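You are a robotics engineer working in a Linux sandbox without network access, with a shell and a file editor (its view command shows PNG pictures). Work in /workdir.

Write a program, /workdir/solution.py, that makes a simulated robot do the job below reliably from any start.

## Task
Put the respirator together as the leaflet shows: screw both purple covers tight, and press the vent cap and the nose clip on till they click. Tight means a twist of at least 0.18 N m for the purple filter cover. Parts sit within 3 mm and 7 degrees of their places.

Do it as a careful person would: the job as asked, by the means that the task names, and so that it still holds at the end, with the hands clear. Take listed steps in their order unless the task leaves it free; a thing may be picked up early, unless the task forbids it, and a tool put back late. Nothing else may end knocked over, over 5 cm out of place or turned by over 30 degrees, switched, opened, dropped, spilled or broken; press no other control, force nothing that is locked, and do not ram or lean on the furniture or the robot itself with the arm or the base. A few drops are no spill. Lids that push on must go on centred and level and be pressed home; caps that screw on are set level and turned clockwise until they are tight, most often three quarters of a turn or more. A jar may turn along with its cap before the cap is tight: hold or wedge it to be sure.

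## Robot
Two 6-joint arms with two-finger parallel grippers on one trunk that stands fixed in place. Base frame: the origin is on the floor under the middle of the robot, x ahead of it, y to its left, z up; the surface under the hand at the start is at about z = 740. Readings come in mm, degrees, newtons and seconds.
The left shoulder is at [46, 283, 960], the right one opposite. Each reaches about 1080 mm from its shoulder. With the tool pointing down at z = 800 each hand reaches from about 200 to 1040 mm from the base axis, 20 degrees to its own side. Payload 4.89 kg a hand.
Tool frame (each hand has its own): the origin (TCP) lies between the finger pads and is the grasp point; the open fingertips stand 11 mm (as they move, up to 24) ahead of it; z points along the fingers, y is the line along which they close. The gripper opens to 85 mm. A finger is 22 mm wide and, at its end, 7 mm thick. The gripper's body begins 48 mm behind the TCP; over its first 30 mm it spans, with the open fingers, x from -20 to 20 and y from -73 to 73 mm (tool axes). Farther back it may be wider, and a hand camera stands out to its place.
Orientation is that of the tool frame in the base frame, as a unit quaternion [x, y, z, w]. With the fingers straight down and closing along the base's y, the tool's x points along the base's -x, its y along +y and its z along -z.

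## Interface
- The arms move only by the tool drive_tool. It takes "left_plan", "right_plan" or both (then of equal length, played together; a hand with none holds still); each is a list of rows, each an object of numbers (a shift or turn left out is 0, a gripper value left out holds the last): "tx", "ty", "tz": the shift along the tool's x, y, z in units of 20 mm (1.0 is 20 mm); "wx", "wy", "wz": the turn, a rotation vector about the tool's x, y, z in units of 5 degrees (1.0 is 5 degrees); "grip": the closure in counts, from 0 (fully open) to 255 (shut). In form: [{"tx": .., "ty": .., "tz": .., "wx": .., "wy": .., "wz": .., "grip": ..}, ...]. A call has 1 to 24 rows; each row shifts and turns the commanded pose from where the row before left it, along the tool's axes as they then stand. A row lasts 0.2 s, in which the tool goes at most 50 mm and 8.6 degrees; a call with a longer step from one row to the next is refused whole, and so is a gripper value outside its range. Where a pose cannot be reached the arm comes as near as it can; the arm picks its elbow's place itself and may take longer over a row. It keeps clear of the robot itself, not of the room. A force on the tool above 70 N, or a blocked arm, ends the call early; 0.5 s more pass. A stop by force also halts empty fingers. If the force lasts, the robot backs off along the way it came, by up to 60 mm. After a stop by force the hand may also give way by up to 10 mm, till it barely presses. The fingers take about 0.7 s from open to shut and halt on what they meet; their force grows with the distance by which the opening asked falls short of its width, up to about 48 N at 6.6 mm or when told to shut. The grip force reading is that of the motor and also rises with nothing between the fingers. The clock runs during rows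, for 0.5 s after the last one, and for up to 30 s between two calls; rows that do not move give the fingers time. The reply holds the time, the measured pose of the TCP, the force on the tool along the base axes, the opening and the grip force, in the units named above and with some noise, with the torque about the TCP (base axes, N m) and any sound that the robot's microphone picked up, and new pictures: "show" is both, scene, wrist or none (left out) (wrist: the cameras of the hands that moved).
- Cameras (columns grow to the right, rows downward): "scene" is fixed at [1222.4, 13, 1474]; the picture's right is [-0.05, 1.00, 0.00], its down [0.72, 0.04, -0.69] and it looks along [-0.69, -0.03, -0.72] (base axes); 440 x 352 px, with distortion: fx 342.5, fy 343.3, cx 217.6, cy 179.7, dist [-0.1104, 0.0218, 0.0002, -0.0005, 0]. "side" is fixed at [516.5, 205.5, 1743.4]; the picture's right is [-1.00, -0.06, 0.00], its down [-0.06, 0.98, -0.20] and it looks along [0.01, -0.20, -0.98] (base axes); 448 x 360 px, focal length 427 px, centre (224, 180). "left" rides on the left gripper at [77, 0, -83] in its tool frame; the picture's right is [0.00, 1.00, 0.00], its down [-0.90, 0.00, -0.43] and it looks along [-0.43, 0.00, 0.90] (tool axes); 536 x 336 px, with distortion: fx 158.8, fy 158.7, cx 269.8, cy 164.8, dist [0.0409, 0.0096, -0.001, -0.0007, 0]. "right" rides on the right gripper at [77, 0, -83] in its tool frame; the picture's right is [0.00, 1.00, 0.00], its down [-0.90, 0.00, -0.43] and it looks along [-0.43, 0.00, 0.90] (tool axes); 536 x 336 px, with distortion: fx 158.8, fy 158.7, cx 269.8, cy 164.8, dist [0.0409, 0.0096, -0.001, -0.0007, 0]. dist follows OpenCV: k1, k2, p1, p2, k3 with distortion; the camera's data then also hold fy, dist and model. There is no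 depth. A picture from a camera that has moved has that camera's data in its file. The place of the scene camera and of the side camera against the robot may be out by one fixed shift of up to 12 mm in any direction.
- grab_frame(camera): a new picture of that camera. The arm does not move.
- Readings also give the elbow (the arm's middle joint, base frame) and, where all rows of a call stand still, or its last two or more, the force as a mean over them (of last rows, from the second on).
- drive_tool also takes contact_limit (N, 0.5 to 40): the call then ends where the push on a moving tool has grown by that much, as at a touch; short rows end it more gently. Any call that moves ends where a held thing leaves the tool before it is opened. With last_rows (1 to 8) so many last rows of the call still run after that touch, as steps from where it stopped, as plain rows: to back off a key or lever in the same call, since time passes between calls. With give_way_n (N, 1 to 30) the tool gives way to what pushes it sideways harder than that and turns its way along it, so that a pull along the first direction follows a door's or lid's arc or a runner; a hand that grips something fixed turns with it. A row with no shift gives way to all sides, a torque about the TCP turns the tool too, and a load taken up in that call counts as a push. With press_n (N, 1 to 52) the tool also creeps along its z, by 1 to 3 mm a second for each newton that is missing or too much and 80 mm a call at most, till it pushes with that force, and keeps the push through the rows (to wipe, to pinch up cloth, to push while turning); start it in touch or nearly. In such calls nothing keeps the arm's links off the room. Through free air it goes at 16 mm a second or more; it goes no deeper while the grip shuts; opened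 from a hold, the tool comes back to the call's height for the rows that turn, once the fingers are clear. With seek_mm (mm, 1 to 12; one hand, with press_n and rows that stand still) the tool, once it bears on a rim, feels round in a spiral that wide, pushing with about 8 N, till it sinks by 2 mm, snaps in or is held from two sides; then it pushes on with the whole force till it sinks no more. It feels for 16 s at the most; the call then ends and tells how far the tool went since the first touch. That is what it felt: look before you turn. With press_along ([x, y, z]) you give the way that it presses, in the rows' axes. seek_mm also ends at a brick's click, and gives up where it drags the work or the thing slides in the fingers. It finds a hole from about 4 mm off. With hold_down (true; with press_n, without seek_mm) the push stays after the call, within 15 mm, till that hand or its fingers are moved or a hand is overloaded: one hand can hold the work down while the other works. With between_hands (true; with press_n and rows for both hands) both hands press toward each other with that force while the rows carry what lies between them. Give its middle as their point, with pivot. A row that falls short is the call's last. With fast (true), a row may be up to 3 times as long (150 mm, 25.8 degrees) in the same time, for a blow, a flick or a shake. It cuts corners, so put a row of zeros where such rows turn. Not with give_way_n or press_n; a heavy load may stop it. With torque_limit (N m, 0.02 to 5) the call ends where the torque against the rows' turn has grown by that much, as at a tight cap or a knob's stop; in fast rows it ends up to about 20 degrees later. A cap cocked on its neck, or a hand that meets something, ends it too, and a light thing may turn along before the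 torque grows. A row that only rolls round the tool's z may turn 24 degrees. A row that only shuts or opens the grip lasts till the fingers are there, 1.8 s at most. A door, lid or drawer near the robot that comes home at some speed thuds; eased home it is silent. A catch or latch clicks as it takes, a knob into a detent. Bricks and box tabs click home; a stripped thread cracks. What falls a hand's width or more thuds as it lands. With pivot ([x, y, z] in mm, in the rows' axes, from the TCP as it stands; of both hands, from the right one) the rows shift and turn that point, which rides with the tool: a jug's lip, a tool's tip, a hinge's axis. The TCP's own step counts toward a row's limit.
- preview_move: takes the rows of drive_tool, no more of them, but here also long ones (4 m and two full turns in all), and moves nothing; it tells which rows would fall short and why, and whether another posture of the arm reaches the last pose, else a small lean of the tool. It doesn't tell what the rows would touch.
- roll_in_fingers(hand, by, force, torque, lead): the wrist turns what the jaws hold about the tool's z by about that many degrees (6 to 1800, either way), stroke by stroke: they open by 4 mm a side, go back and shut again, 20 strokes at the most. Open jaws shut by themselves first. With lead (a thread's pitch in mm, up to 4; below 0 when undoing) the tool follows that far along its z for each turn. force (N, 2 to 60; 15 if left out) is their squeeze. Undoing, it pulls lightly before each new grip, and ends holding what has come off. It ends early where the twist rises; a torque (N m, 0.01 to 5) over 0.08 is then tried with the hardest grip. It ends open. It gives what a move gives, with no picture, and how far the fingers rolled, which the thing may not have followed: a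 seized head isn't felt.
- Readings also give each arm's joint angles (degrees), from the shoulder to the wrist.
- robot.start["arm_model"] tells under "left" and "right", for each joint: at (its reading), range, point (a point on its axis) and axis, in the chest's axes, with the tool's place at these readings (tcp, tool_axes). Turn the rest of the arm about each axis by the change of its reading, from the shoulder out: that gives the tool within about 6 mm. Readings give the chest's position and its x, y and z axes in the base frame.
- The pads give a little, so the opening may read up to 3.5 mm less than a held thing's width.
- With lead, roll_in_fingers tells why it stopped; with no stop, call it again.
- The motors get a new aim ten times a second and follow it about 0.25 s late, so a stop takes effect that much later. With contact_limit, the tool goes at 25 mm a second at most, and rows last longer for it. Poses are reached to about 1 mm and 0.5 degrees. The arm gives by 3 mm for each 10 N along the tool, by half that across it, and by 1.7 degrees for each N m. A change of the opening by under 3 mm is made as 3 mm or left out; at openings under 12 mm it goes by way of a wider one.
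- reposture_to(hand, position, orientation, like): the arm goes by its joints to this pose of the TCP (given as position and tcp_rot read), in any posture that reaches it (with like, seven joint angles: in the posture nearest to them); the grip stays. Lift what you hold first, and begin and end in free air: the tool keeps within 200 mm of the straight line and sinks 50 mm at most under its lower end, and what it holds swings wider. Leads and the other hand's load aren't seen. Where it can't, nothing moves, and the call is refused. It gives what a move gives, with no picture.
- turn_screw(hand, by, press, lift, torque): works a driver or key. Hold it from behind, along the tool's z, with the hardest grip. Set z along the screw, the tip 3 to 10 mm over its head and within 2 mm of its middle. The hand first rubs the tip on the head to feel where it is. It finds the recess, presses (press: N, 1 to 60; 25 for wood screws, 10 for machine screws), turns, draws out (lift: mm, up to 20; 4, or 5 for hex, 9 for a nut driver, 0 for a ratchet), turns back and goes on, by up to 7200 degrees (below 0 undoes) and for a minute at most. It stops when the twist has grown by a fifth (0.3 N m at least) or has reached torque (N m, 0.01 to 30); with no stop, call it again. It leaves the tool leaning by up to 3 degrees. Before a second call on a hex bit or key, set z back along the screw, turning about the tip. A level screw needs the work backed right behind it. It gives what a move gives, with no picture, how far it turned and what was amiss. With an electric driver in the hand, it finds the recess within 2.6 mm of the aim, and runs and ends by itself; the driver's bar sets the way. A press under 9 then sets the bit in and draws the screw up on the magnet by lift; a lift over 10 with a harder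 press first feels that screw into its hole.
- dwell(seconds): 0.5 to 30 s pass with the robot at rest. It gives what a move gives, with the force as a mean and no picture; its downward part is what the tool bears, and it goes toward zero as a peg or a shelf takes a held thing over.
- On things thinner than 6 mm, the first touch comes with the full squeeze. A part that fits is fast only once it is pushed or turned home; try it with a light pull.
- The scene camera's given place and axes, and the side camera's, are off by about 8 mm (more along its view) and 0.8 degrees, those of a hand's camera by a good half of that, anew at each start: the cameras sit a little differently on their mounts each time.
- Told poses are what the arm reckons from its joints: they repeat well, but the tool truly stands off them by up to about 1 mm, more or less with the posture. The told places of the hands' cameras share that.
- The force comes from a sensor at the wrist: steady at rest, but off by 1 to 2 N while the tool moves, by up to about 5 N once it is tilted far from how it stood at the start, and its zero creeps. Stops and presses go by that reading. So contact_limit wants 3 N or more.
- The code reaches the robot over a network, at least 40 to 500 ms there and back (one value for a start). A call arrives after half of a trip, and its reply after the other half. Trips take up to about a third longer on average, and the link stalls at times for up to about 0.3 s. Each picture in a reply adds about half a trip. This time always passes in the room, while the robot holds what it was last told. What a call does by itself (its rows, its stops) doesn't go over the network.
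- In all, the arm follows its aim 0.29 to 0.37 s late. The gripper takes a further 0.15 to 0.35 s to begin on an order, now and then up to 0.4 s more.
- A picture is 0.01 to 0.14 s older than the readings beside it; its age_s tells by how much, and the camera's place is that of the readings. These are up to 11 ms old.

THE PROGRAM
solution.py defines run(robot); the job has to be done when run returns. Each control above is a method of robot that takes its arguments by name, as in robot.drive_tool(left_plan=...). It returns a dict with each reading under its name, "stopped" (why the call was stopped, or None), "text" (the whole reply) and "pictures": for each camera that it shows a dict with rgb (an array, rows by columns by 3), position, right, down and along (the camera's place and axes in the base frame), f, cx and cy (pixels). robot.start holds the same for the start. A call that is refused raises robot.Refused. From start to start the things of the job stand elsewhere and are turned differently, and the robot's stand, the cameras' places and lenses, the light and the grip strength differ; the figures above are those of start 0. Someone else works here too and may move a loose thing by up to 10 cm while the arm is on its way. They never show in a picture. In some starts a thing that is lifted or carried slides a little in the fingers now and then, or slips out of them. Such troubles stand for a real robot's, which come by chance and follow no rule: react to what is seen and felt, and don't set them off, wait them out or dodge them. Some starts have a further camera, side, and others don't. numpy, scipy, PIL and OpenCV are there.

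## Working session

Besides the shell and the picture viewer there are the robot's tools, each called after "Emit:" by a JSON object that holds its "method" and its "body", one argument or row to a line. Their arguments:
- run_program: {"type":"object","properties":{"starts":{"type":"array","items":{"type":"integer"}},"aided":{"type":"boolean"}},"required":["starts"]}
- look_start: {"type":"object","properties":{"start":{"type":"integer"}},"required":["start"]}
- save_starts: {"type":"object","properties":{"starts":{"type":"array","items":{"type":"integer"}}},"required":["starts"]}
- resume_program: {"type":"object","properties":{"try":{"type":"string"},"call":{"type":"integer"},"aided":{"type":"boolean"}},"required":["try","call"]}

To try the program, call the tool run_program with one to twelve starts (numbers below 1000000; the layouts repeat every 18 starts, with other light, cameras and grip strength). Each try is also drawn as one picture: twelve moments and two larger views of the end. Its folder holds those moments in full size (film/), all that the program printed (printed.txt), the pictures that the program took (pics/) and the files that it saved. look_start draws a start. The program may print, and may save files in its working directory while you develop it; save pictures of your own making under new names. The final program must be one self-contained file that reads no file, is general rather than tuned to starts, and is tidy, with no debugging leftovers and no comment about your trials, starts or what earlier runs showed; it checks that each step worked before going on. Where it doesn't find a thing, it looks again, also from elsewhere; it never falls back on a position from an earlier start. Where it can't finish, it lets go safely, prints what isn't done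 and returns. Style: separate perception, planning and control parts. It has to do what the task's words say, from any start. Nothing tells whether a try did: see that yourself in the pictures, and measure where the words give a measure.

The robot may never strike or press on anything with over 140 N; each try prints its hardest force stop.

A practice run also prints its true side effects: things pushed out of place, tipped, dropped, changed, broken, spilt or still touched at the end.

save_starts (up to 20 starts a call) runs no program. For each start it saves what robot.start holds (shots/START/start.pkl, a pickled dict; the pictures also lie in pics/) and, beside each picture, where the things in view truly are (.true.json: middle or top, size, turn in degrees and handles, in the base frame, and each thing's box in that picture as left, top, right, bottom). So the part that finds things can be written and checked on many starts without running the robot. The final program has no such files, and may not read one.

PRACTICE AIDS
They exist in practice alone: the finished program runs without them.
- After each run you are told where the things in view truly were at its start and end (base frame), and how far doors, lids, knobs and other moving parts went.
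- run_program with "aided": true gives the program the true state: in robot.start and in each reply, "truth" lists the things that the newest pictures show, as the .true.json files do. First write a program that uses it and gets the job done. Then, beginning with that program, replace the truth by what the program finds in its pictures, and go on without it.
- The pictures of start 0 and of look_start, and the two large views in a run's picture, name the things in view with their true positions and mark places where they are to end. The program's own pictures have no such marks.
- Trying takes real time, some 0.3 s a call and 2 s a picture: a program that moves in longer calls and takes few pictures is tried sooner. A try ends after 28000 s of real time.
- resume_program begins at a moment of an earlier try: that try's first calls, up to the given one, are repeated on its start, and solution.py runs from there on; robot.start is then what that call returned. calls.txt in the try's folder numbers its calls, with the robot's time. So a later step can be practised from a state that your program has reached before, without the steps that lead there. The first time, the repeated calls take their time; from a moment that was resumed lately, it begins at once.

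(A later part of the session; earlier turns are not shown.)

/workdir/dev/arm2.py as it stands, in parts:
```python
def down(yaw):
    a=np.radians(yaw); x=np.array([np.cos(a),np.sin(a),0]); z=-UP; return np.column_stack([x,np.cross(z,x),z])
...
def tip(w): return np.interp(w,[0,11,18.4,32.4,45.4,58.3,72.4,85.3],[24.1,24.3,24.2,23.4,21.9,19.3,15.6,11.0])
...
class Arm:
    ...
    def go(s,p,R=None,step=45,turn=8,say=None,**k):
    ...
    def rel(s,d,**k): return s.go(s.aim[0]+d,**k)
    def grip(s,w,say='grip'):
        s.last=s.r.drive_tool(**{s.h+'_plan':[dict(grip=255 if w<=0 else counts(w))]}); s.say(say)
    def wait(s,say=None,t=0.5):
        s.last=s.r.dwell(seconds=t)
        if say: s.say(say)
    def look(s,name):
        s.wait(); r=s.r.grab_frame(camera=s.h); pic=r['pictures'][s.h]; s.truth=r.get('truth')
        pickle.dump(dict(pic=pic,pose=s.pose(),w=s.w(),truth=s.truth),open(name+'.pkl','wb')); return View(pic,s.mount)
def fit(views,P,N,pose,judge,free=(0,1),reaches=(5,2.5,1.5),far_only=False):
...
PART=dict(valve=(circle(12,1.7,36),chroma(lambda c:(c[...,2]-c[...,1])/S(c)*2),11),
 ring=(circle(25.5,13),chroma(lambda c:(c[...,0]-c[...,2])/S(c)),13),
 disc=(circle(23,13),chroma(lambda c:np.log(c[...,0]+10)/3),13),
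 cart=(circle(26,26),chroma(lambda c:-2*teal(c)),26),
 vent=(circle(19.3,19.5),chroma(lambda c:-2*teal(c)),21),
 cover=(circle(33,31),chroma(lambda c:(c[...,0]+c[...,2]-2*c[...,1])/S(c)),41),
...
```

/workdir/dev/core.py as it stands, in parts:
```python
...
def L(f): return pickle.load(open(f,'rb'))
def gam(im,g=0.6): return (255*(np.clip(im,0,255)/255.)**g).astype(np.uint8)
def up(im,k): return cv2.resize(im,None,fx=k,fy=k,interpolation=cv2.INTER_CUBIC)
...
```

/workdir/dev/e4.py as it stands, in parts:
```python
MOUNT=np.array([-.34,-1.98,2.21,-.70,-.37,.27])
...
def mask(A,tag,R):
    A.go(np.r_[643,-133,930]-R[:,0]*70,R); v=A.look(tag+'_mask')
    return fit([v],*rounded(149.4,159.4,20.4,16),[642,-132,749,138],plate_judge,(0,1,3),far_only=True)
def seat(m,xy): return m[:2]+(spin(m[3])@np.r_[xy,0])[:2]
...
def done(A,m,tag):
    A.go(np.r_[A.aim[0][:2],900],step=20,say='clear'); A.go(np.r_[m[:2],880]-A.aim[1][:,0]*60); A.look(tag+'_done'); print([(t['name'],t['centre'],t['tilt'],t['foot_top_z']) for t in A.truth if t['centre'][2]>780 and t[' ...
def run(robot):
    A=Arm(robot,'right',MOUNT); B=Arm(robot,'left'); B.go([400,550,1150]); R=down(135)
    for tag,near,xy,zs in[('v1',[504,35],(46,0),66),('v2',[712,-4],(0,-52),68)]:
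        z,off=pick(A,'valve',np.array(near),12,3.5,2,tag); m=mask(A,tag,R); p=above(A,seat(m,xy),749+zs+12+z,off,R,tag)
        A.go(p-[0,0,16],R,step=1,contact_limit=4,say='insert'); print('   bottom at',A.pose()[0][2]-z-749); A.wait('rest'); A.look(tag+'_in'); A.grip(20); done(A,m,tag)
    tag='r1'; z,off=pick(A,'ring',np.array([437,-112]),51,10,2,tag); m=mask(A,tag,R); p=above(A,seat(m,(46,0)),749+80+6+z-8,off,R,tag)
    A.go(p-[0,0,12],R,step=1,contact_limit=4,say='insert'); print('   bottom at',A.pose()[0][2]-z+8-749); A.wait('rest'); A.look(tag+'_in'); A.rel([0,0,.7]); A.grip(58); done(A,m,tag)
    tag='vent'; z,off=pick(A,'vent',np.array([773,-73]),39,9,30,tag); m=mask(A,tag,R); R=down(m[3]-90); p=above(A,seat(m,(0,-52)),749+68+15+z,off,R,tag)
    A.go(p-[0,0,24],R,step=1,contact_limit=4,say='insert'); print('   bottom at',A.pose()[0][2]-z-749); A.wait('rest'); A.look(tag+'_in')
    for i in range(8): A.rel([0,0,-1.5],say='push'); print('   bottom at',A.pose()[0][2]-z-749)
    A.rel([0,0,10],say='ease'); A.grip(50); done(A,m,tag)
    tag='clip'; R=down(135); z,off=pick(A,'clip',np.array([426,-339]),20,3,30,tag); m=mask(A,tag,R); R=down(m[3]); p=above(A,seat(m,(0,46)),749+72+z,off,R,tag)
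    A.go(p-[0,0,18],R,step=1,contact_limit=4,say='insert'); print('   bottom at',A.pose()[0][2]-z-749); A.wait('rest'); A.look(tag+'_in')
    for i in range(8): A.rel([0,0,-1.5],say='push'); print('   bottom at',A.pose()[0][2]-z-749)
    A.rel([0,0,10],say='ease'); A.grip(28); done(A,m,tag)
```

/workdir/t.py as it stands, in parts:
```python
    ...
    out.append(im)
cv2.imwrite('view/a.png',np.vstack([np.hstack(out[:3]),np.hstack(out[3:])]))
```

```bash
cd /workdir; head -c 7500 runs/006*/printed.txt
```

```text
grip: t=8.4 p=[553.5, -14.3, 910.3] F=[-0.5, -0.1, 0.2] M=[0.02, -0.09, -0.01] w=33.5 g=0.0 
[504.0, 35.0, 754.0] 28.0
   fit [502.61  35.77 749.    28.  ] 38 of 36 0.14
at part err [-0.  -0.3 -0.1]: t=15.4 p=[502.6, 35.5, 776.7] F=[-0.3, 0.1, 0.4] M=[-0.01, -0.05, 0.0] w=33.5 g=0.0 
grip: t=19.2 p=[502.6, 35.5, 776.6] F=[-0.4, 0.4, 0.7] M=[-0.05, -0.06, -0.01] w=11.5 g=19.5 
held: t=20.4 p=[502.6, 35.5, 776.6] F=[-0.5, 0.0, 0.9] M=[0.0, -0.07, -0.01] w=11.5 g=18.6 
lifted err [-0.  -0.3 -0.3]: t=24.2 p=[502.6, 35.5, 929.7] F=[-0.5, 0.4, -0.2] M=[-0.06, -0.07, -0.01] w=11.5 g=19.0 
   fit [ 642.29 -131.86  749.    137.85] 144 of 196 0.07
above err [-0.   0.1  0. ]: t=32.3 p=[608.3, -101.0, 854.6] F=[-0.2, 0.0, 0.6] M=[0.01, -0.05, 0.0] w=11.5 g=18.5 
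insert err [-0.1  0.2  3.7]: t=38.3 p=[608.2, -100.9, 842.3] F=[-0.2, 0.1, 1.7] M=[0.0, -0.02, -0.01] w=11.5 g=18.6 stopped in row 17 (right hand): the force on the tool changed by as much as was asked; the commanded pose now lies on the row's line, as far along as the tool got
   bottom at 65.69999999999993
rest: t=39.6 p=[608.2, -100.9, 842.6] F=[-0.8, 0.2, 2.1] M=[0.0, -0.05, -0.01] w=11.5 g=18.7 
grip: t=42.8 p=[608.2, -100.9, 842.5] F=[-0.3, 0.4, 0.6] M=[-0.04, -0.04, -0.01] w=20.2 g=0.1 
clear err [-0.4  0.2 -0.1]: t=44.3 p=[607.9, -100.9, 899.9] F=[-0.3, 0.5, -0.2] M=[-0.07, -0.05, -0.02] w=20.2 g=0.1 
[('respirator mask', [643.0, -133.0, 789.0], 0, [749.0, 829.0]), ('blue valve disc', [609.0, -102.0, 822.0], 0, [817.0, 828.0])]
grip: t=52.0 p=[761.6, -53.0, 909.4] F=[-0.7, 0.4, 0.2] M=[-0.04, -0.11, -0.01] w=33.1 g=0.0 
[712.0, -4.0, 754.0] -107.0
   fit [ 710.73   -2.53  749.   -107.  ] 32 of 36 0.05
at part err [ 0.2 -0.2  0.1]: t=58.9 p=[710.9, -2.7, 776.9] F=[-0.4, 0.3, 0.6] M=[-0.04, -0.06, -0.01] w=33.1 g=0.0 
grip: t=63.0 p=[710.9, -2.7, 776.7] F=[-0.5, 0.1, 0.8] M=[-0.01, -0.08, -0.01] w=11.9 g=19.4 
held: t=64.2 p=[710.9, -2.7, 776.7] F=[-0.3, -0.1, 0.7] M=[0.02, -0.05, -0.01] w=11.9 g=19.2 
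lifted err [ 0.6 -0.2 -0.1]: t=67.9 p=[711.3, -2.7, 929.9] F=[-0.2, 0.2, -0.4] M=[-0.03, -0.04, -0.03] w=11.9 g=19.4 
   fit [ 642.47 -132.14  749.    137.83] 142 of 196 0.09
above err [ 0.1  0.1 -0.3]: t=75.9 p=[677.6, -93.7, 856.5] F=[-0.5, 0.3, 0.5] M=[-0.03, -0.06, 0.01] w=11.9 g=19.4 
insert err [-0.6  0.5  3.9]: t=81.7 p=[676.9, -93.3, 844.7] F=[-4.3, -1.4, 11.8] M=[-0.03, -0.05, 0.02] w=11.9 g=19.3 
   bottom at 67.90000000000009
rest: t=82.9 p=[676.9, -93.3, 844.6] F=[-1.6, -0.1, 7.6] M=[-0.01, -0.05, 0.0] w=11.9 g=19.7 
grip: t=86.0 p=[677.2, -93.5, 841.8] F=[-1.3, 0.5, 6.4] M=[-0.03, -0.06, 0.0] w=20.5 g=0.8 
clear err [-0. -0.  0.]: t=87.6 p=[677.5, -93.8, 900.0] F=[-0.8, 0.3, -0.5] M=[-0.04, -0.1, -0.02] w=20.5 g=0.0 
[('respirator mask', [644.0, -133.0, 789.0], 0, [749.0, 829.0]), ('blue valve disc', [609.0, -102.0, 822.0], 0, [817.0, 828.0]), ('blue valve disc', [678.0, -94.0, 824.0], 0, [819.0, 830.0])]
grip: t=95.3 p=[486.7, -162.0, 910.3] F=[-0.3, 0.3, -0.2] M=[-0.04, -0.06, 0.0] w=72.7 g=0.0 
[437.0, -112.0, 759.0] -135.0
   fit [ 436.09 -111.18  749.   -135.  ] 74 of 72 0.17
at part err [ 0.4 -0.   0.3]: t=102.2 p=[436.5, -111.2, 780.1] F=[-0.2, 0.6, 0.8] M=[-0.09, -0.05, -0.02] w=72.7 g=0.0 
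grip: t=105.7 p=[436.5, -111.2, 780.1] F=[-0.3, 0.5, 0.6] M=[-0.09, -0.06, -0.01] w=49.3 g=0.4 
held: t=107.1 p=[436.5, -111.2, 780.1] F=[-0.4, 0.5, 0.6] M=[-0.09, -0.08, -0.01] w=49.3 g=0.8 
lifted err [-1.  -0.2  0.3]: t=110.8 p=[435.1, -111.4, 930.3] F=[-0.4, 0.3, -0.2] M=[-0.05, -0.06, -0.02] w=49.0 g=0.1 
   fit [ 642.39 -132.    749.    137.87] 138 of 196 0.07
above err [-0.1  0.1 -0.8]: t=118.8 p=[608.4, -101.3, 857.3] F=[-0.3, 0.0, 0.4] M=[0.01, -0.06, -0.01] w=49.0 g=0.1 
insert err [-0.4  0.2  3.9]: t=123.4 p=[608.1, -101.2, 850.0] F=[-0.5, 0.0, 0.4] M=[-0.01, -0.11, -0.01] w=49.3 g=0.1 stopped in row 12 (right hand): the force on the tool changed by as much as was asked; the commanded pose now lies on the row's line, as far along as the tool got
   bottom at 77.89999999999998
rest: t=124.7 p=[608.2, -101.2, 850.0] F=[-0.5, 0.1, 0.6] M=[0.0, -0.07, -0.01] w=49.0 g=0.1 
grip: t=128.8 p=[608.3, -101.1, 850.4] F=[-0.5, 0.0, 0.3] M=[-0.01, -0.08, -0.01] w=58.0 g=0.1 
clear err [-0.2  0.1  0. ]: t=130.3 p=[608.2, -101.2, 900.0] F=[-0.8, 0.8, -0.1] M=[-0.11, -0.12, -0.01] w=58.0 g=0.1 
[('respirator mask', [644.0, -133.0, 789.0], 0, [749.0, 829.0]), ('blue valve disc', [609.0, -102.0, 822.0], 0, [817.0, 828.0]), ('blue valve disc', [678.0, -94.0, 824.0], 0, [819.0, 830.0])]
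grip: t=138.3 p=[822.2, -122.1, 909.9] F=[-0.9, -0.1, 0.1] M=[-0.01, -0.16, -0.01] w=60.8 g=0.1 
[773.0, -73.0, 759.0] 140.0
   fit [771.59 -71.89 749.   140.  ] 74 of 72 0.12
at part err [ 0.4 -0.2 -0. ]: t=145.2 p=[772.0, -72.1, 780.6] F=[-0.8, 0.3, 0.3] M=[-0.05, -0.13, -0.01] w=60.8 g=0.1 
grip: t=149.2 p=[772.0, -72.0, 780.5] F=[-0.9, 0.3, 0.3] M=[-0.06, -0.15, -0.01] w=38.9 g=47.7 
held: t=150.5 p=[771.9, -72.0, 780.5] F=[-1.0, 0.5, 0.5] M=[-0.08, -0.17, 0.0] w=38.9 g=48.0 
lifted err [-0.7 -0.2 -0.1]: t=154.0 p=[770.9, -72.1, 929.9] F=[-0.9, 0.1, -1.0] M=[-0.01, -0.13, -0.03] w=38.9 g=47.8 
   fit [ 642.48 -132.18  749.    137.9 ] 137 of 196 0.1
above err [ 0.2 -0.3 -0.1]: t=163.2 p=[677.3, -94.1, 863.4] F=[-0.4, 0.3, 0.4] M=[-0.04, -0.06, -0.02] w=38.9 g=47.6 
insert err [0.6 0.2 6.1]: t=169.8 p=[677.7, -93.6, 845.6] F=[-0.7, 0.4, 0.8] M=[-0.06, -0.12, 0.0] w=38.9 g=47.5 stopped in row 22 (right hand): the force on the tool changed by as much as was asked; the commanded pose now lies on the row's line, as far along as the tool got
   bottom at 65.10000000000002
rest: t=171.1 p=[677.7, -93.5, 845.6] F=[-0.8, 0.5, 0.4] M=[-0.08, -0.12, 0.0] w=38.9 g=47.8 
push err [0.6 0.3 1.4]: t=173.8 p=[677.8, -93.5, 845.5] F=[-1.1, 0.3, 4.2] M=[-0.08, -0.09, 0.0] w=38.9 g=48.2 
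   bottom at 65.0
push err [0.5 0.4 2.8]: t=174.9 p=[677.7, -93.4, 845.4] F=[-0.1, 0.4, 5.7] M=[-0.09, -0.12, 0.0] w=38.9 g=48.2 
   bottom at 64.89999999999998
push err [0.7 0.6 4.3]: t=176.0 p=[677.9, -93.2, 845.4] F=[-1.7, 0.3, 8.4] M=[-0.1, -0.1, 0.0] w=38.9 g=47.9 
   bottom at 64.89999999999998
push err [0.8 0.4 5.6]: t=177.2 p=[678.0, -93.4, 845.2] F=[-0.9, 1.3, 11.9] M=[-0.04, -0.12, 0.0] w=38.9 g=47.7 
   bottom at 64.70000000000005
push err [0.6 0.5 6.5]: t=178.3 p=[677.8, -93.3, 844.6] F=[-1.7, -0.3, 12.9] M=[-0.02, 0.0, -0.01] w=38.9 g=47.8 heard: snap
   bottom at 64.10000000000002
push err [0.6 0.5 8. ]: t=179.4 p=[677.8, -93.3, 844.6] F=[-4.5, -1.6, 17.5] M=[-0.04, 0.07, -0.02] w=38.9 g=47.9 
   bottom at 64.10000000000002
push err [0.6 0.5 9.5]: t=180.6 p=[677.8, -93.3, 844.6] F=[-2.2, -1.3, 19.1] M=[-0.09, 0.08, -0.03] w=38.9 g=47.8 
   bottom at 64.10000000000002
push err [ 0.6  0.5 11. ]: t=181.7 p=[677.8, -93.3, 844.6] F=[-6.3, -2.0, 24.0] M=[-0.15, 0.09, -0.03] w=38.9 g=48.3 
   bottom at 64.10000000000002
ease err [0.6 0.5 1. ]: t=182.8 p=[677.8, -93.3, 844.6] F=[2.1, 0.8, 2.5] M=[-0.05, -0.15, -0.02] w=38.9 g=47.5 
grip: t=184.4 p=[676.9, -93.6, 843.7] F=[-0.5, 0.8, 0.5] M=[-0.11, -0.06, -0.01] w=49.7 g=0.1 
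clear err [-0.1  0.2  0.1]: t=185.9 p=[677.2, -93.5, 900.1] F=[-0.7, 0.5, -0.3] M=[-0.08, -0.11, -0.02] w=49.7 g=0.1 
[('respirator mask', [644.0, -133.0, 789.0], 0, [749.0, 829.0]), ('blue valve disc', [609.0, -102.0, 822.0], 0, [817.0, 828.0]), ('blue valve disc', [678.0, -94.0, 824.0], 0, [819.0, 830.0]), ('silver vent cap', [678.0, -94.0, 824.0], 0, [813.0, 834.0])]
grip: t=194.9 p=[475.4, -388.3, 910.4] F=[-0.6, 0.8, 0.1] M=[-0.1
```

```bash
cd /workdir; grep -n heard runs/006*/printed.txt | cut -c1-60,150-; cat > sheet.py <<'E'
import sys; sys.path.insert(0,'dev')
from core import *
D=sys.argv[1]; names=sys.argv[2:]; out=[]
for n in names:
    im=L(f'{D}/{n}.pkl')['pic']['rgb'][...,::-1]
    c=im[30:190,190:350] if n.endswith(('done','top','mask')) else im[110:270,190:350]
    t=gam(up(c,2.25),0.7).copy(); cv2.putText(t,n,(4,16),0,0.55,(0,255,255),2); out.append(t)
while len(out)%4: out.append(out[0]*0)
cv2.imwrite('view/a.png',np.vstack([np.hstack(out[i:i+4]) for i in range(0,len(out),4)]))
E
python3 sheet.py runs/006_start0 v1_shut v1_above v1_in v1_done r1_open r1_shut r1_above v2_in vent_shut vent_above vent_in vent_done clip_shut clip_above clip_in clip_done
```

```text
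66:push err [0.6 0.5 6.5]: t=178.3 p=[677.8, -93.3, 844.6] F
```

View /workdir/view/a.png

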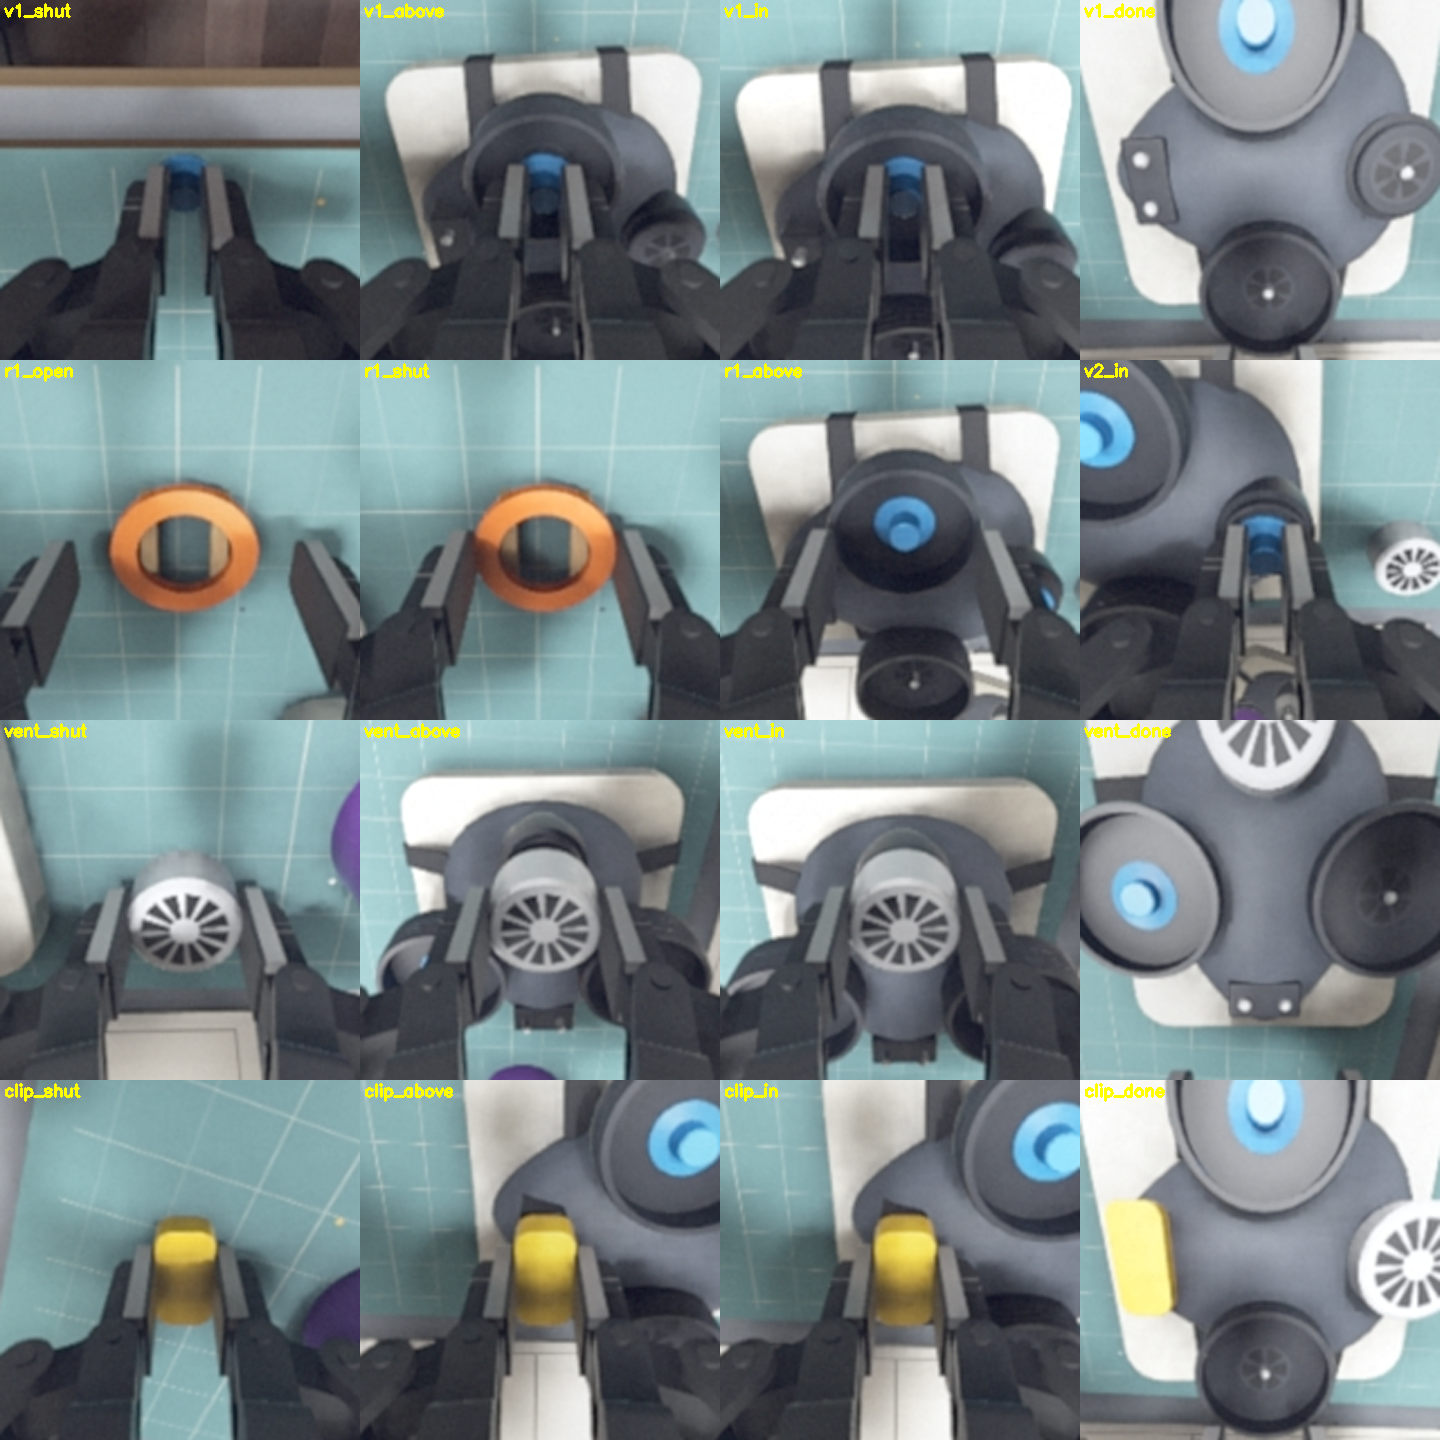

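```bash
cd /workdir; python3 - <<'E'
s=open('dev/e4.py').read()
open('dev/e4lib.py','w').write(s[:s.index('def run(robot)')])
E
cat > dev/e5.py <<'E'
def run(robot):
    A=Arm(robot,'right',MOUNT); R=down(135); tag='c'
    m=mask(A,tag,R); R=down(m[3]); A.grip(0); p=np.r_[seat(m,(0,46)),749+75+24+6]
    A.go(p+[0,0,30],R); A.go(p); A.go(p-[0,0,10],step=1,contact_limit=4,say='touch clip')
    for i in range(10): A.rel([0,0,-1.8],say='push')
    A.rel([0,0,30],say='ease'); done(A,m,tag)
    R=down(135); c=np.array([436.1,-111.2]); A.go(np.r_[c,900],R); A.grip(60); A.go(np.r_[c,790]); A.go(np.r_[c,749+8+21.2],step=4,say='at ring'); A.look('ring_60')
    for w in [48,45,42,39]:
        A.grip(w); A.wait('held'); A.look(f'ring_{w}'); A.rel([0,0,12],step=4); A.look(f'ring_{w}_up'); print([t for t in A.truth if 'ring' in t['name']]); A.rel([0,0,-12],step=4,say='down')
    A.grip(60); A.look('ring_again'); print([t for t in A.truth if 'ring' in t['name']]); A.rel([0,0,100])
E
cat dev/core.py dev/arm2.py dev/e4lib.py dev/e5.py > solution.py
```

```text
(no output)
```

Emit:
{"method": "resume_program", "body": {
  "try": "006_start0",
  "call": 185,
  "aided": true
}}

```text
start 0: the program ran to its end; ended at 321 s after 64 calls; force stops 0; side effects: none; picture: runs/007_start0/film.png
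truly, at the start (base frame, mm): respirator mask middle [643.0, -133.0, 789.0], turned 138.0 degrees; blue valve disc middle [897.0, 109.0, 754.0], turned 109.0 degrees; blue valve disc middle [504.0, 35.0, 754.0], turned 28.0 degrees; blue valve disc middle [712.0, -4.0, 754.0], turned -107.0 degrees; orange sealing ring middle [649.0, 100.0, 759.0], turned -135.0 degrees; grey filter cartridge middle [806.0, 201.0, 762.0], turned -36.0 degrees; white filter disc middle [745.0, 139.0, 759.0], turned -135.0 degrees; orange sealing ring middle [437.0, -112.0, 759.0], turned -135.0 degrees; grey filter cartridge middle [340.0, -170.0, 762.0], turned 132.0 degrees; white filter disc middle [398.0, -207.0, 759.0], turned -135.0 degrees; purple filter cover middle [813.0, 6.0, 769.0], turned 67.0 degrees; purple filter cover middle [489.0, -278.0, 769.0], turned -147.0 degrees; silver vent cap middle [773.0, -73.0, 759.0], turned 140.0 degrees; yellow nose clip middle [426.0, -339.0, 755.0], turned 155.0 degrees; leaflet middle [770.0, -317.0, 873.0], turned -133.0 degrees; teal project board middle [610.0, -73.0, 748.0], turned -135.0 degrees
truly, at the end (base frame, mm): respirator mask middle [644.0, -133.0, 789.0], turned 138.0 degrees; blue valve disc middle [897.0, 109.0, 754.0], turned 109.0 degrees; blue valve disc middle [609.0, -102.0, 822.0], turned 27.0 degrees; blue valve disc middle [678.0, -94.0, 824.0], turned -112.0 degrees; orange sealing ring middle [649.0, 100.0, 759.0], turned -135.0 degrees; grey filter cartridge middle [806.0, 201.0, 762.0], turned -36.0 degrees; white filter disc middle [745.0, 139.0, 759.0], turned -135.0 degrees; orange sealing ring middle [436.0, -113.0, 759.0], turned -135.0 degrees; grey filter cartridge middle [340.0,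 -170.0, 762.0], turned 132.0 degrees; white filter disc middle [398.0, -207.0, 759.0], turned -135.0 degrees; purple filter cover middle [813.0, 6.0, 769.0], turned 67.0 degrees; purple filter cover middle [489.0, -278.0, 769.0], turned -147.0 degrees; silver vent cap middle [678.0, -94.0, 824.0], turned 53.0 degrees; yellow nose clip middle [613.0, -167.0, 817.0], turned 138.0 degrees; teal project board middle [610.0, -73.0, 748.0], turned -135.0 degrees; leaflet middle [770.0, -317.0, 873.0], turned -133.0 degrees
51.0, 5.0], 'yaw': -135.0, 'tilt': 0, 'foot_top_z': [757.0, 762.0]}]
down err [0.4 0.3 4.6]: t=289.2 p=[436.6, -110.9, 782.7] F=[-2.4, -0.3, 14.2] M=[-0.17, 0.07, -0.01] w=48.2 g=2.6 
grip: t=290.6 p=[437.0, -110.2, 783.4] F=[-2.0, -0.1, 16.3] M=[-0.13, 0.13, -0.01] w=43.9 g=2.6 
held: t=291.8 p=[437.0, -110.2, 783.4] F=[-2.1, 0.1, 16.3] M=[-0.16, 0.14, 0.0] w=43.9 g=2.2 
[{'name': 'orange sealing ring', 'centre': [649.0, 100.0, 759.0], 'size': [51.0, 51.0, 5.0], 'yaw': -135.0, 'tilt': 0, 'foot_top_z': [757.0, 762.0]}, {'name': 'orange sealing ring', 'centre': [436.0, -113.0, 759.0], 'size': [51.0, 51.0, 5.0], 'yaw': -135.0, 'tilt': 0, 'foot_top_z': [757.0, 762.0]}]
down err [0.4 0.5 5.6]: t=297.9 p=[436.6, -110.7, 783.4] F=[-3.5, -1.1, 16.9] M=[-0.18, 0.11, -0.03] w=43.9 g=3.5 
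grip: t=299.4 p=[436.5, -110.6, 783.9] F=[-1.6, 0.7, 16.3] M=[-0.03, 0.05, -0.03] w=41.8 g=2.6 
held: t=300.7 p=[436.5, -110.7, 783.9] F=[-1.5, 0.6, 16.4] M=[0.01, 0.08, -0.03] w=41.8 g=2.2 
[{'name': 'orange sealing ring', 'centre': [649.0, 100.0, 759.0], 'size': [51.0, 51.0, 5.0], 'yaw': -135.0, 'tilt': 0, 'foot_top_z': [757.0, 762.0]}, {'name': 'orange sealing ring', 'centre': [436.0, -113.0, 759.0], 'size': [51.0, 51.0, 5.0], 'yaw': -135.0, 'tilt': 0, 'foot_top_z': [757.0, 762.0]}]
down err [0.4 0.6 6.1]: t=306.8 p=[436.6, -110.6, 783.9] F=[-3.9, -1.7, 16.6] M=[-0.05, 0.02, -0.01] w=42.1 g=5.0 
grip: t=308.6 p=[436.4, -110.3, 784.7] F=[-1.3, -0.2, 2.1] M=[0.02, -0.17, -0.01] w=36.7 g=0.5 stopped in row 1 (right hand): the held thing left the tool; the commanded pose is now the measured one
held: t=309.8 p=[436.4, -110.3, 784.7] F=[-1.0, 0.0, 1.2] M=[0.0, -0.16, -0.03] w=36.7 g=0.8 
[{'name': 'orange sealing ring', 'centre': [649.0, 100.0, 759.0], 'size': [51.0, 51.0, 5.0], 'yaw': -135.0, 'tilt': 0, 'foot_top_z': [757.0, 762.0]}, {'name': 'orange sealing ring', 'centre': [436.0, -113.0, 759.0], 'size': [51.0, 51.0, 5.0], 'yaw': -135.0, 'tilt': 0, 'foot_top_z': [757.0, 762.0]}]
down err [-0.2 -0.2  0.2]: t=316.1 p=[436.2, -110.6, 784.4] F=[-0.8, 0.6, 2.0] M=[-0.07, -0.14, 0.0] w=37.1 g=0.3 
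grip: t=317.8 p=[436.2, -110.6, 784.4] F=[-0.5, 0.3, 0.7] M=[-0.05, -0.08, -0.01] w=60.1 g=0.0 
[{'name': 'orange sealing ring', 'centre': [649.0, 100.0, 759.0], 'size': [51.0, 51.0, 5.0], 'yaw': -135.0, 'tilt': 0, 'foot_top_z': [757.0, 762.0]}, {'name': 'orange sealing ring', 'centre': [436.0, -113.0, 759.0], 'size': [51.0, 51.0, 5.0], 'yaw': -135.0, 'tilt': 0, 'foot_top_z': [757.0, 762.0]}]
```

```bash
cd /workdir; head -c 2500 runs/007*/printed.txt;  python3 sheet.py runs/007_start0 ring_60 ring_48 ring_45 ring_42 ring_39 ring_48_up ring_45_up ring_42_up ring_39_up ring_again c_done
```

```text
   fit [ 642.53 -131.82  749.    137.87] 133 of 196 0.06
grip: t=248.0 p=[692.5, -182.2, 930.2] F=[-0.4, 0.2, -0.2] M=[-0.04, -0.07, -0.02] w=0.0 g=36.8 
touch clip err [-0.1  0.3  4. ]: t=253.3 p=[611.6, -165.6, 848.0] F=[-0.5, 0.3, 1.4] M=[-0.03, -0.1, -0.01] w=0.0 g=36.6 stopped in row 10 (right hand): the force on the tool changed by as much as was asked; the commanded pose now lies on the row's line, as far along as the tool got
push err [0.  0.4 1.7]: t=254.4 p=[611.7, -165.5, 847.9] F=[-1.2, -0.2, 5.3] M=[0.0, -0.1, -0.01] w=0.0 g=37.8 
push err [0.3 0.5 3.4]: t=255.5 p=[612.0, -165.4, 847.8] F=[-2.2, -0.1, 9.8] M=[-0.05, -0.1, -0.01] w=0.0 g=38.1 
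push err [0.4 0.5 5.2]: t=256.6 p=[612.1, -165.4, 847.8] F=[-0.2, -0.6, 11.7] M=[0.02, -0.08, -0.01] w=0.0 g=37.8 
push err [0.4 0.4 7. ]: t=257.8 p=[612.1, -165.5, 847.8] F=[-1.0, 1.3, 16.1] M=[0.01, -0.06, -0.01] w=0.0 g=37.5 
push err [0.5 0.4 8.8]: t=258.9 p=[612.2, -165.5, 847.8] F=[-2.6, -1.2, 20.8] M=[-0.02, -0.05, 0.0] w=0.0 g=38.1 
push err [ 0.5  0.4 10.6]: t=260.0 p=[612.2, -165.5, 847.8] F=[-3.2, -1.6, 23.0] M=[-0.02, -0.03, 0.0] w=0.0 g=37.6 
push err [ 0.5  0.4 12.3]: t=261.1 p=[612.2, -165.5, 847.7] F=[-4.3, -1.8, 27.7] M=[-0.06, 0.01, 0.01] w=0.0 g=38.1 
push err [ 0.6  0.5 14. ]: t=262.3 p=[612.3, -165.4, 847.6] F=[-5.4, -2.0, 32.3] M=[-0.08, 0.01, 0.02] w=0.0 g=38.2 
push err [ 0.5  0.5 14.9]: t=263.4 p=[612.2, -165.4, 846.7] F=[-7.2, -2.7, 34.9] M=[-0.08, 0.11, 0.01] w=0.0 g=38.2 heard: snap
push err [ 0.6  0.5 16.7]: t=264.6 p=[612.3, -165.4, 846.7] F=[-9.8, -3.2, 39.8] M=[-0.08, 0.18, 0.0] w=0.0 g=38.0 
ease err [-0.4  0.2 -0.7]: t=265.8 p=[611.3, -165.7, 859.3] F=[-0.7, -0.1, -0.6] M=[0.01, -0.1, -0.03] w=0.0 g=37.0 
clear err [-0.2  0.1  0.5]: t=267.3 p=[611.4, -165.7, 900.5] F=[-0.1, 0.3, -0.2] M=[-0.04, -0.02, -0.01] w=0.0 g=36.6 
[('respirator mask', [644.0, -133.0, 789.0], 0, [749.0, 829.0]), ('blue valve disc', [609.0, -102.0, 822.0], 0, [817.0, 828.0]), ('blue valve disc', [678.0, -94.0, 824.0], 0, [819.0, 830.0]), ('silver vent cap', [678.0, -94.0, 824.0], 0, [813.0, 834.0]), ('yellow nose clip', [613.0, -167.0, 817.0], 0, [811.0, 823.0])]
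grip: t=274.5 p=[435.5, -111.5, 899.3] F=[-0.1, 0.1, 0.6] M=[-0.01, -0.01, -0.01] w=60.1 g=0.1 
at ring err [0.1 0.2 0.2]: t=277.6 p=[436.2, -111.0, 778.4] F=[-0.7, -0.1, 0.8] M=[0.02, -0.09, 0.0] w=60.1 g=0.2 
grip: t=281.6 p=[436.1, -111.1, 778.5] F=[-1.0, -0.3, 0.4] M=[0.05, -0.14, 0.0] w=47.9 g=1.5 
held: t=283.0 p=[436.1, -111.1, 778.5
```

View /workdir/view/a.png

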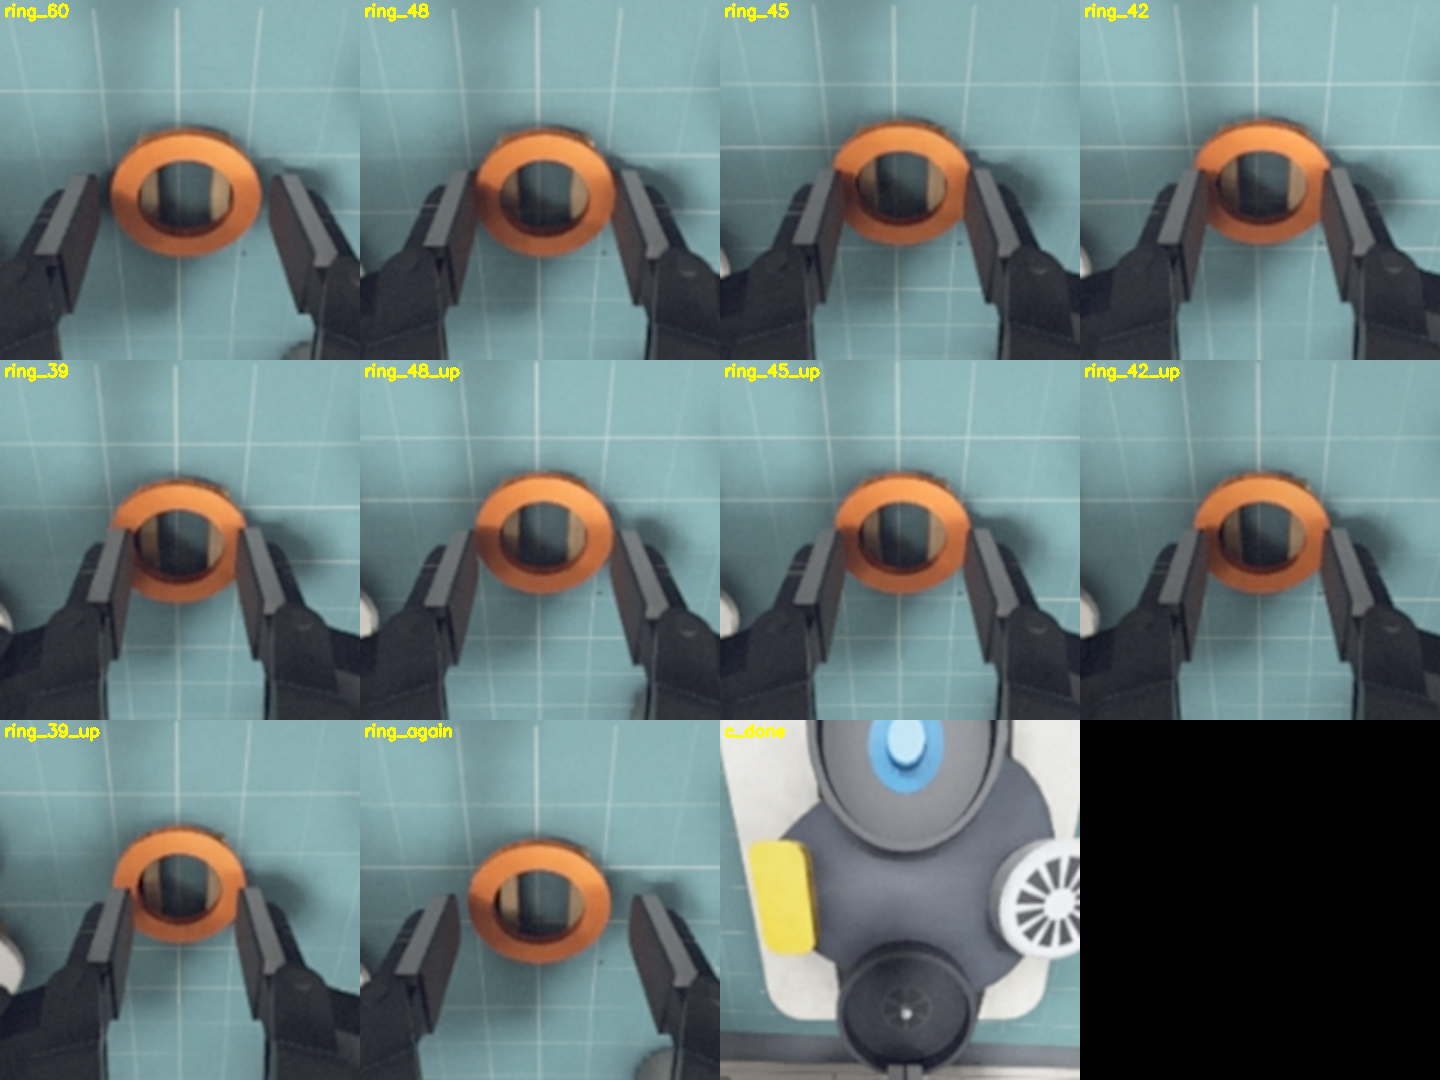

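```bash
cd /workdir; cat > dev/e6.py <<'E'
def run(robot):
    A=Arm(robot,'right',MOUNT); R=down(135)
    def ring(): return [(t['centre'],t['size'],t['tilt'],t['foot_top_z']) for t in A.truth if 'ring' in t['name'] and t['centre'][0]<500]
    def find():
        A.go(np.r_[436,-111,870]-R[:,0]*70,R); v=A.look('ring_top'); print(ring()); return fit([v],*PART['ring'][0],np.r_[ring()[0][0][:2],749,0],PART['ring'][1])[:2]
    for w in [45,41,35]:
        c=find(); A.grip(60); A.go(np.r_[c,800]); A.go(np.r_[c,749+7+tip(w)],step=4,say='at ring')
        A.grip(w); A.wait('held'); A.look(f'ring_{w}'); A.rel([0,0,12],step=4); A.look(f'ring_{w}_up'); print(ring()); A.rel([0,0,-12],step=2,contact_limit=4,say='down'); A.grip(60); A.rel([0,0,40])
    c=find(); A.grip(26); c=c+R[:2,1]*18; A.go(np.r_[c,800]); A.go(np.r_[c,749+9+24.2],step=2,contact_limit=4,say='at wall'); A.look('wall_open')
    A.grip(12); A.wait('held'); A.look('wall'); A.rel([0,0,12],step=4); A.look('wall_up'); print(ring()); A.rel([0,0,-12],step=2,contact_limit=4,say='down'); A.grip(26); A.rel([0,0,40]); find()
E
cat dev/core.py dev/arm2.py dev/e4lib.py dev/e6.py > solution.py
```

```text
(no output)
```

Emit:
{"method": "resume_program", "body": {
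  "try": "007_start0",
  "call": 64,
  "aided": true
}}

```text
start 0: the program ran to its end; ended at 175 s after 69 calls; force stops 0; side effects: none; picture: runs/008_start0/film.png
truly, at the start (base frame, mm): respirator mask middle [643.0, -133.0, 789.0], turned 138.0 degrees; blue valve disc middle [897.0, 109.0, 754.0], turned 109.0 degrees; blue valve disc middle [504.0, 35.0, 754.0], turned 28.0 degrees; blue valve disc middle [712.0, -4.0, 754.0], turned -107.0 degrees; orange sealing ring middle [649.0, 100.0, 759.0], turned -135.0 degrees; grey filter cartridge middle [806.0, 201.0, 762.0], turned -36.0 degrees; white filter disc middle [745.0, 139.0, 759.0], turned -135.0 degrees; orange sealing ring middle [437.0, -112.0, 759.0], turned -135.0 degrees; grey filter cartridge middle [340.0, -170.0, 762.0], turned 132.0 degrees; white filter disc middle [398.0, -207.0, 759.0], turned -135.0 degrees; purple filter cover middle [813.0, 6.0, 769.0], turned 67.0 degrees; purple filter cover middle [489.0, -278.0, 769.0], turned -147.0 degrees; silver vent cap middle [773.0, -73.0, 759.0], turned 140.0 degrees; yellow nose clip middle [426.0, -339.0, 755.0], turned 155.0 degrees; leaflet middle [770.0, -317.0, 873.0], turned -133.0 degrees; teal project board middle [610.0, -73.0, 748.0], turned -135.0 degrees
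truly, at the end (base frame, mm): respirator mask middle [644.0, -133.0, 789.0], turned 138.0 degrees; blue valve disc middle [897.0, 109.0, 754.0], turned 109.0 degrees; blue valve disc middle [609.0, -102.0, 822.0], turned 27.0 degrees; blue valve disc middle [678.0, -94.0, 824.0], turned -112.0 degrees; orange sealing ring middle [649.0, 100.0, 759.0], turned -135.0 degrees; grey filter cartridge middle [806.0, 201.0, 762.0], turned -36.0 degrees; white filter disc middle [745.0, 139.0, 759.0], turned -135.0 degrees; orange sealing ring middle [435.0, -113.0, 759.0], turned -136.0 degrees; grey filter cartridge middle [340.0, -170.0, 762.0], turned 132.0 degrees; white filter disc middle [398.0, -207.0, 759.0], turned -135.0 degrees; purple filter cover middle [813.0, 6.0, 769.0], turned 67.0 degrees; purple filter cover middle [489.0, -278.0, 769.0], turned -147.0 degrees; silver vent cap middle [773.0, -73.0, 759.0], turned 140.0 degrees; yellow nose clip middle [426.0, -339.0, 755.0], turned 155.0 degrees; teal project board middle [610.0, -73.0, 748.0], turned -135.0 degrees; leaflet middle [770.0, -317.0, 873.0], turned -133.0 degrees
2.0, 759.0], [51.0, 51.0, 5.0], 0, [757.0, 762.0])]
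   fit [ 435.38 -111.69  749.      0.  ] 74 of 72 0.12
grip: t=113.0 p=[485.4, -160.4, 870.0] F=[-0.9, 0.5, -0.1] M=[-0.07, -0.11, -0.03] w=60.1 g=0.0 
at ring err [ 0.1 -0.3  0.6]: t=116.7 p=[435.5, -112.0, 779.0] F=[-0.5, 0.3, 0.6] M=[-0.05, -0.07, 0.0] w=60.1 g=0.1 
grip: t=118.4 p=[435.4, -112.0, 779.3] F=[-0.5, 0.4, 1.8] M=[-0.07, -0.05, -0.02] w=40.7 g=2.1 
held: t=119.7 p=[435.4, -112.0, 779.3] F=[-0.4, 0.3, 1.8] M=[-0.04, -0.05, -0.02] w=40.7 g=1.8 
[([436.0, -113.0, 771.0], [51.0, 51.0, 5.0], 0, [768.0, 773.0])]
down err [ 0.2 -0.2  0.5]: t=126.5 p=[435.6, -112.0, 779.0] F=[-0.2, 0.6, 0.8] M=[-0.06, -0.05, 0.02] w=40.7 g=1.6 
grip: t=128.1 p=[435.5, -112.0, 777.8] F=[-0.5, 0.3, 0.7] M=[-0.04, -0.08, 0.01] w=60.5 g=0.0 
[([436.0, -113.0, 759.0], [51.0, 51.0, 5.0], 0, [757.0, 762.0])]
   fit [ 435.09 -112.12  749.      0.  ] 74 of 72 0.19
grip: t=133.3 p=[485.1, -161.1, 870.4] F=[-1.0, 0.7, -0.2] M=[-0.11, -0.14, -0.02] w=60.5 g=0.1 
at ring err [ 0.4  0.  -0.4]: t=137.0 p=[435.5, -112.1, 778.7] F=[-0.3, 0.4, 0.5] M=[-0.07, -0.06, 0.0] w=60.5 g=0.1 
grip: t=138.7 p=[435.4, -112.2, 779.1] F=[-0.7, 0.1, 2.2] M=[-0.05, -0.04, 0.0] w=33.5 g=6.0 
held: t=140.0 p=[435.4, -112.2, 779.1] F=[-1.1, 0.0, 2.7] M=[-0.03, -0.09, -0.01] w=33.5 g=6.0 
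[([436.0, -113.0, 771.0], [51.0, 51.0, 5.0], 0, [768.0, 773.0])]
down err [0.2 0.2 0.5]: t=146.8 p=[435.3, -111.9, 779.3] F=[-0.9, 0.2, 1.8] M=[-0.02, -0.15, 0.0] w=33.5 g=5.5 
grip: t=148.5 p=[435.3, -112.0, 778.1] F=[-0.8, 0.3, 0.5] M=[-0.04, -0.13, 0.0] w=60.5 g=0.1 
[([436.0, -112.0, 759.0], [51.0, 51.0, 5.0], 0, [757.0, 762.0])]
   fit [ 434.85 -111.84  749.      0.  ] 74 of 72 0.16
grip: t=154.0 p=[485.8, -160.5, 869.2] F=[-1.0, 0.5, 0.1] M=[-0.09, -0.16, -0.01] w=25.2 g=0.1 
at wall err [ 0.   0.  -0.6]: t=158.3 p=[447.6, -99.1, 781.6] F=[-0.7, 0.2, 0.9] M=[-0.03, -0.12, 0.0] w=25.2 g=0.1 
grip: t=161.5 p=[447.6, -99.1, 781.7] F=[-0.9, 0.2, 0.7] M=[-0.04, -0.13, 0.0] w=12.2 g=0.4 
held: t=162.8 p=[447.7, -99.1, 781.7] F=[-0.8, 0.2, 1.2] M=[-0.04, -0.12, -0.01] w=12.2 g=0.3 
[([434.0, -113.0, 772.0], [51.0, 51.0, 5.0], 0, [769.0, 774.0])]
down err [0.3 0.1 0.1]: t=169.5 p=[447.8, -99.0, 782.0] F=[-0.9, 0.6, 0.5] M=[-0.09, -0.16, -0.02] w=12.2 g=0.9 
grip: t=170.9 p=[447.8, -99.0, 782.0] F=[-0.8, 0.4, 0.4] M=[-0.06, -0.14, -0.02] w=25.2 g=0.0 
[([435.0, -113.0, 759.0], [51.0, 51.0, 5.0], 0, [757.0, 762.0])]
   fit [ 433.38 -112.39  749.      0.  ] 74 of 72 0.15
```

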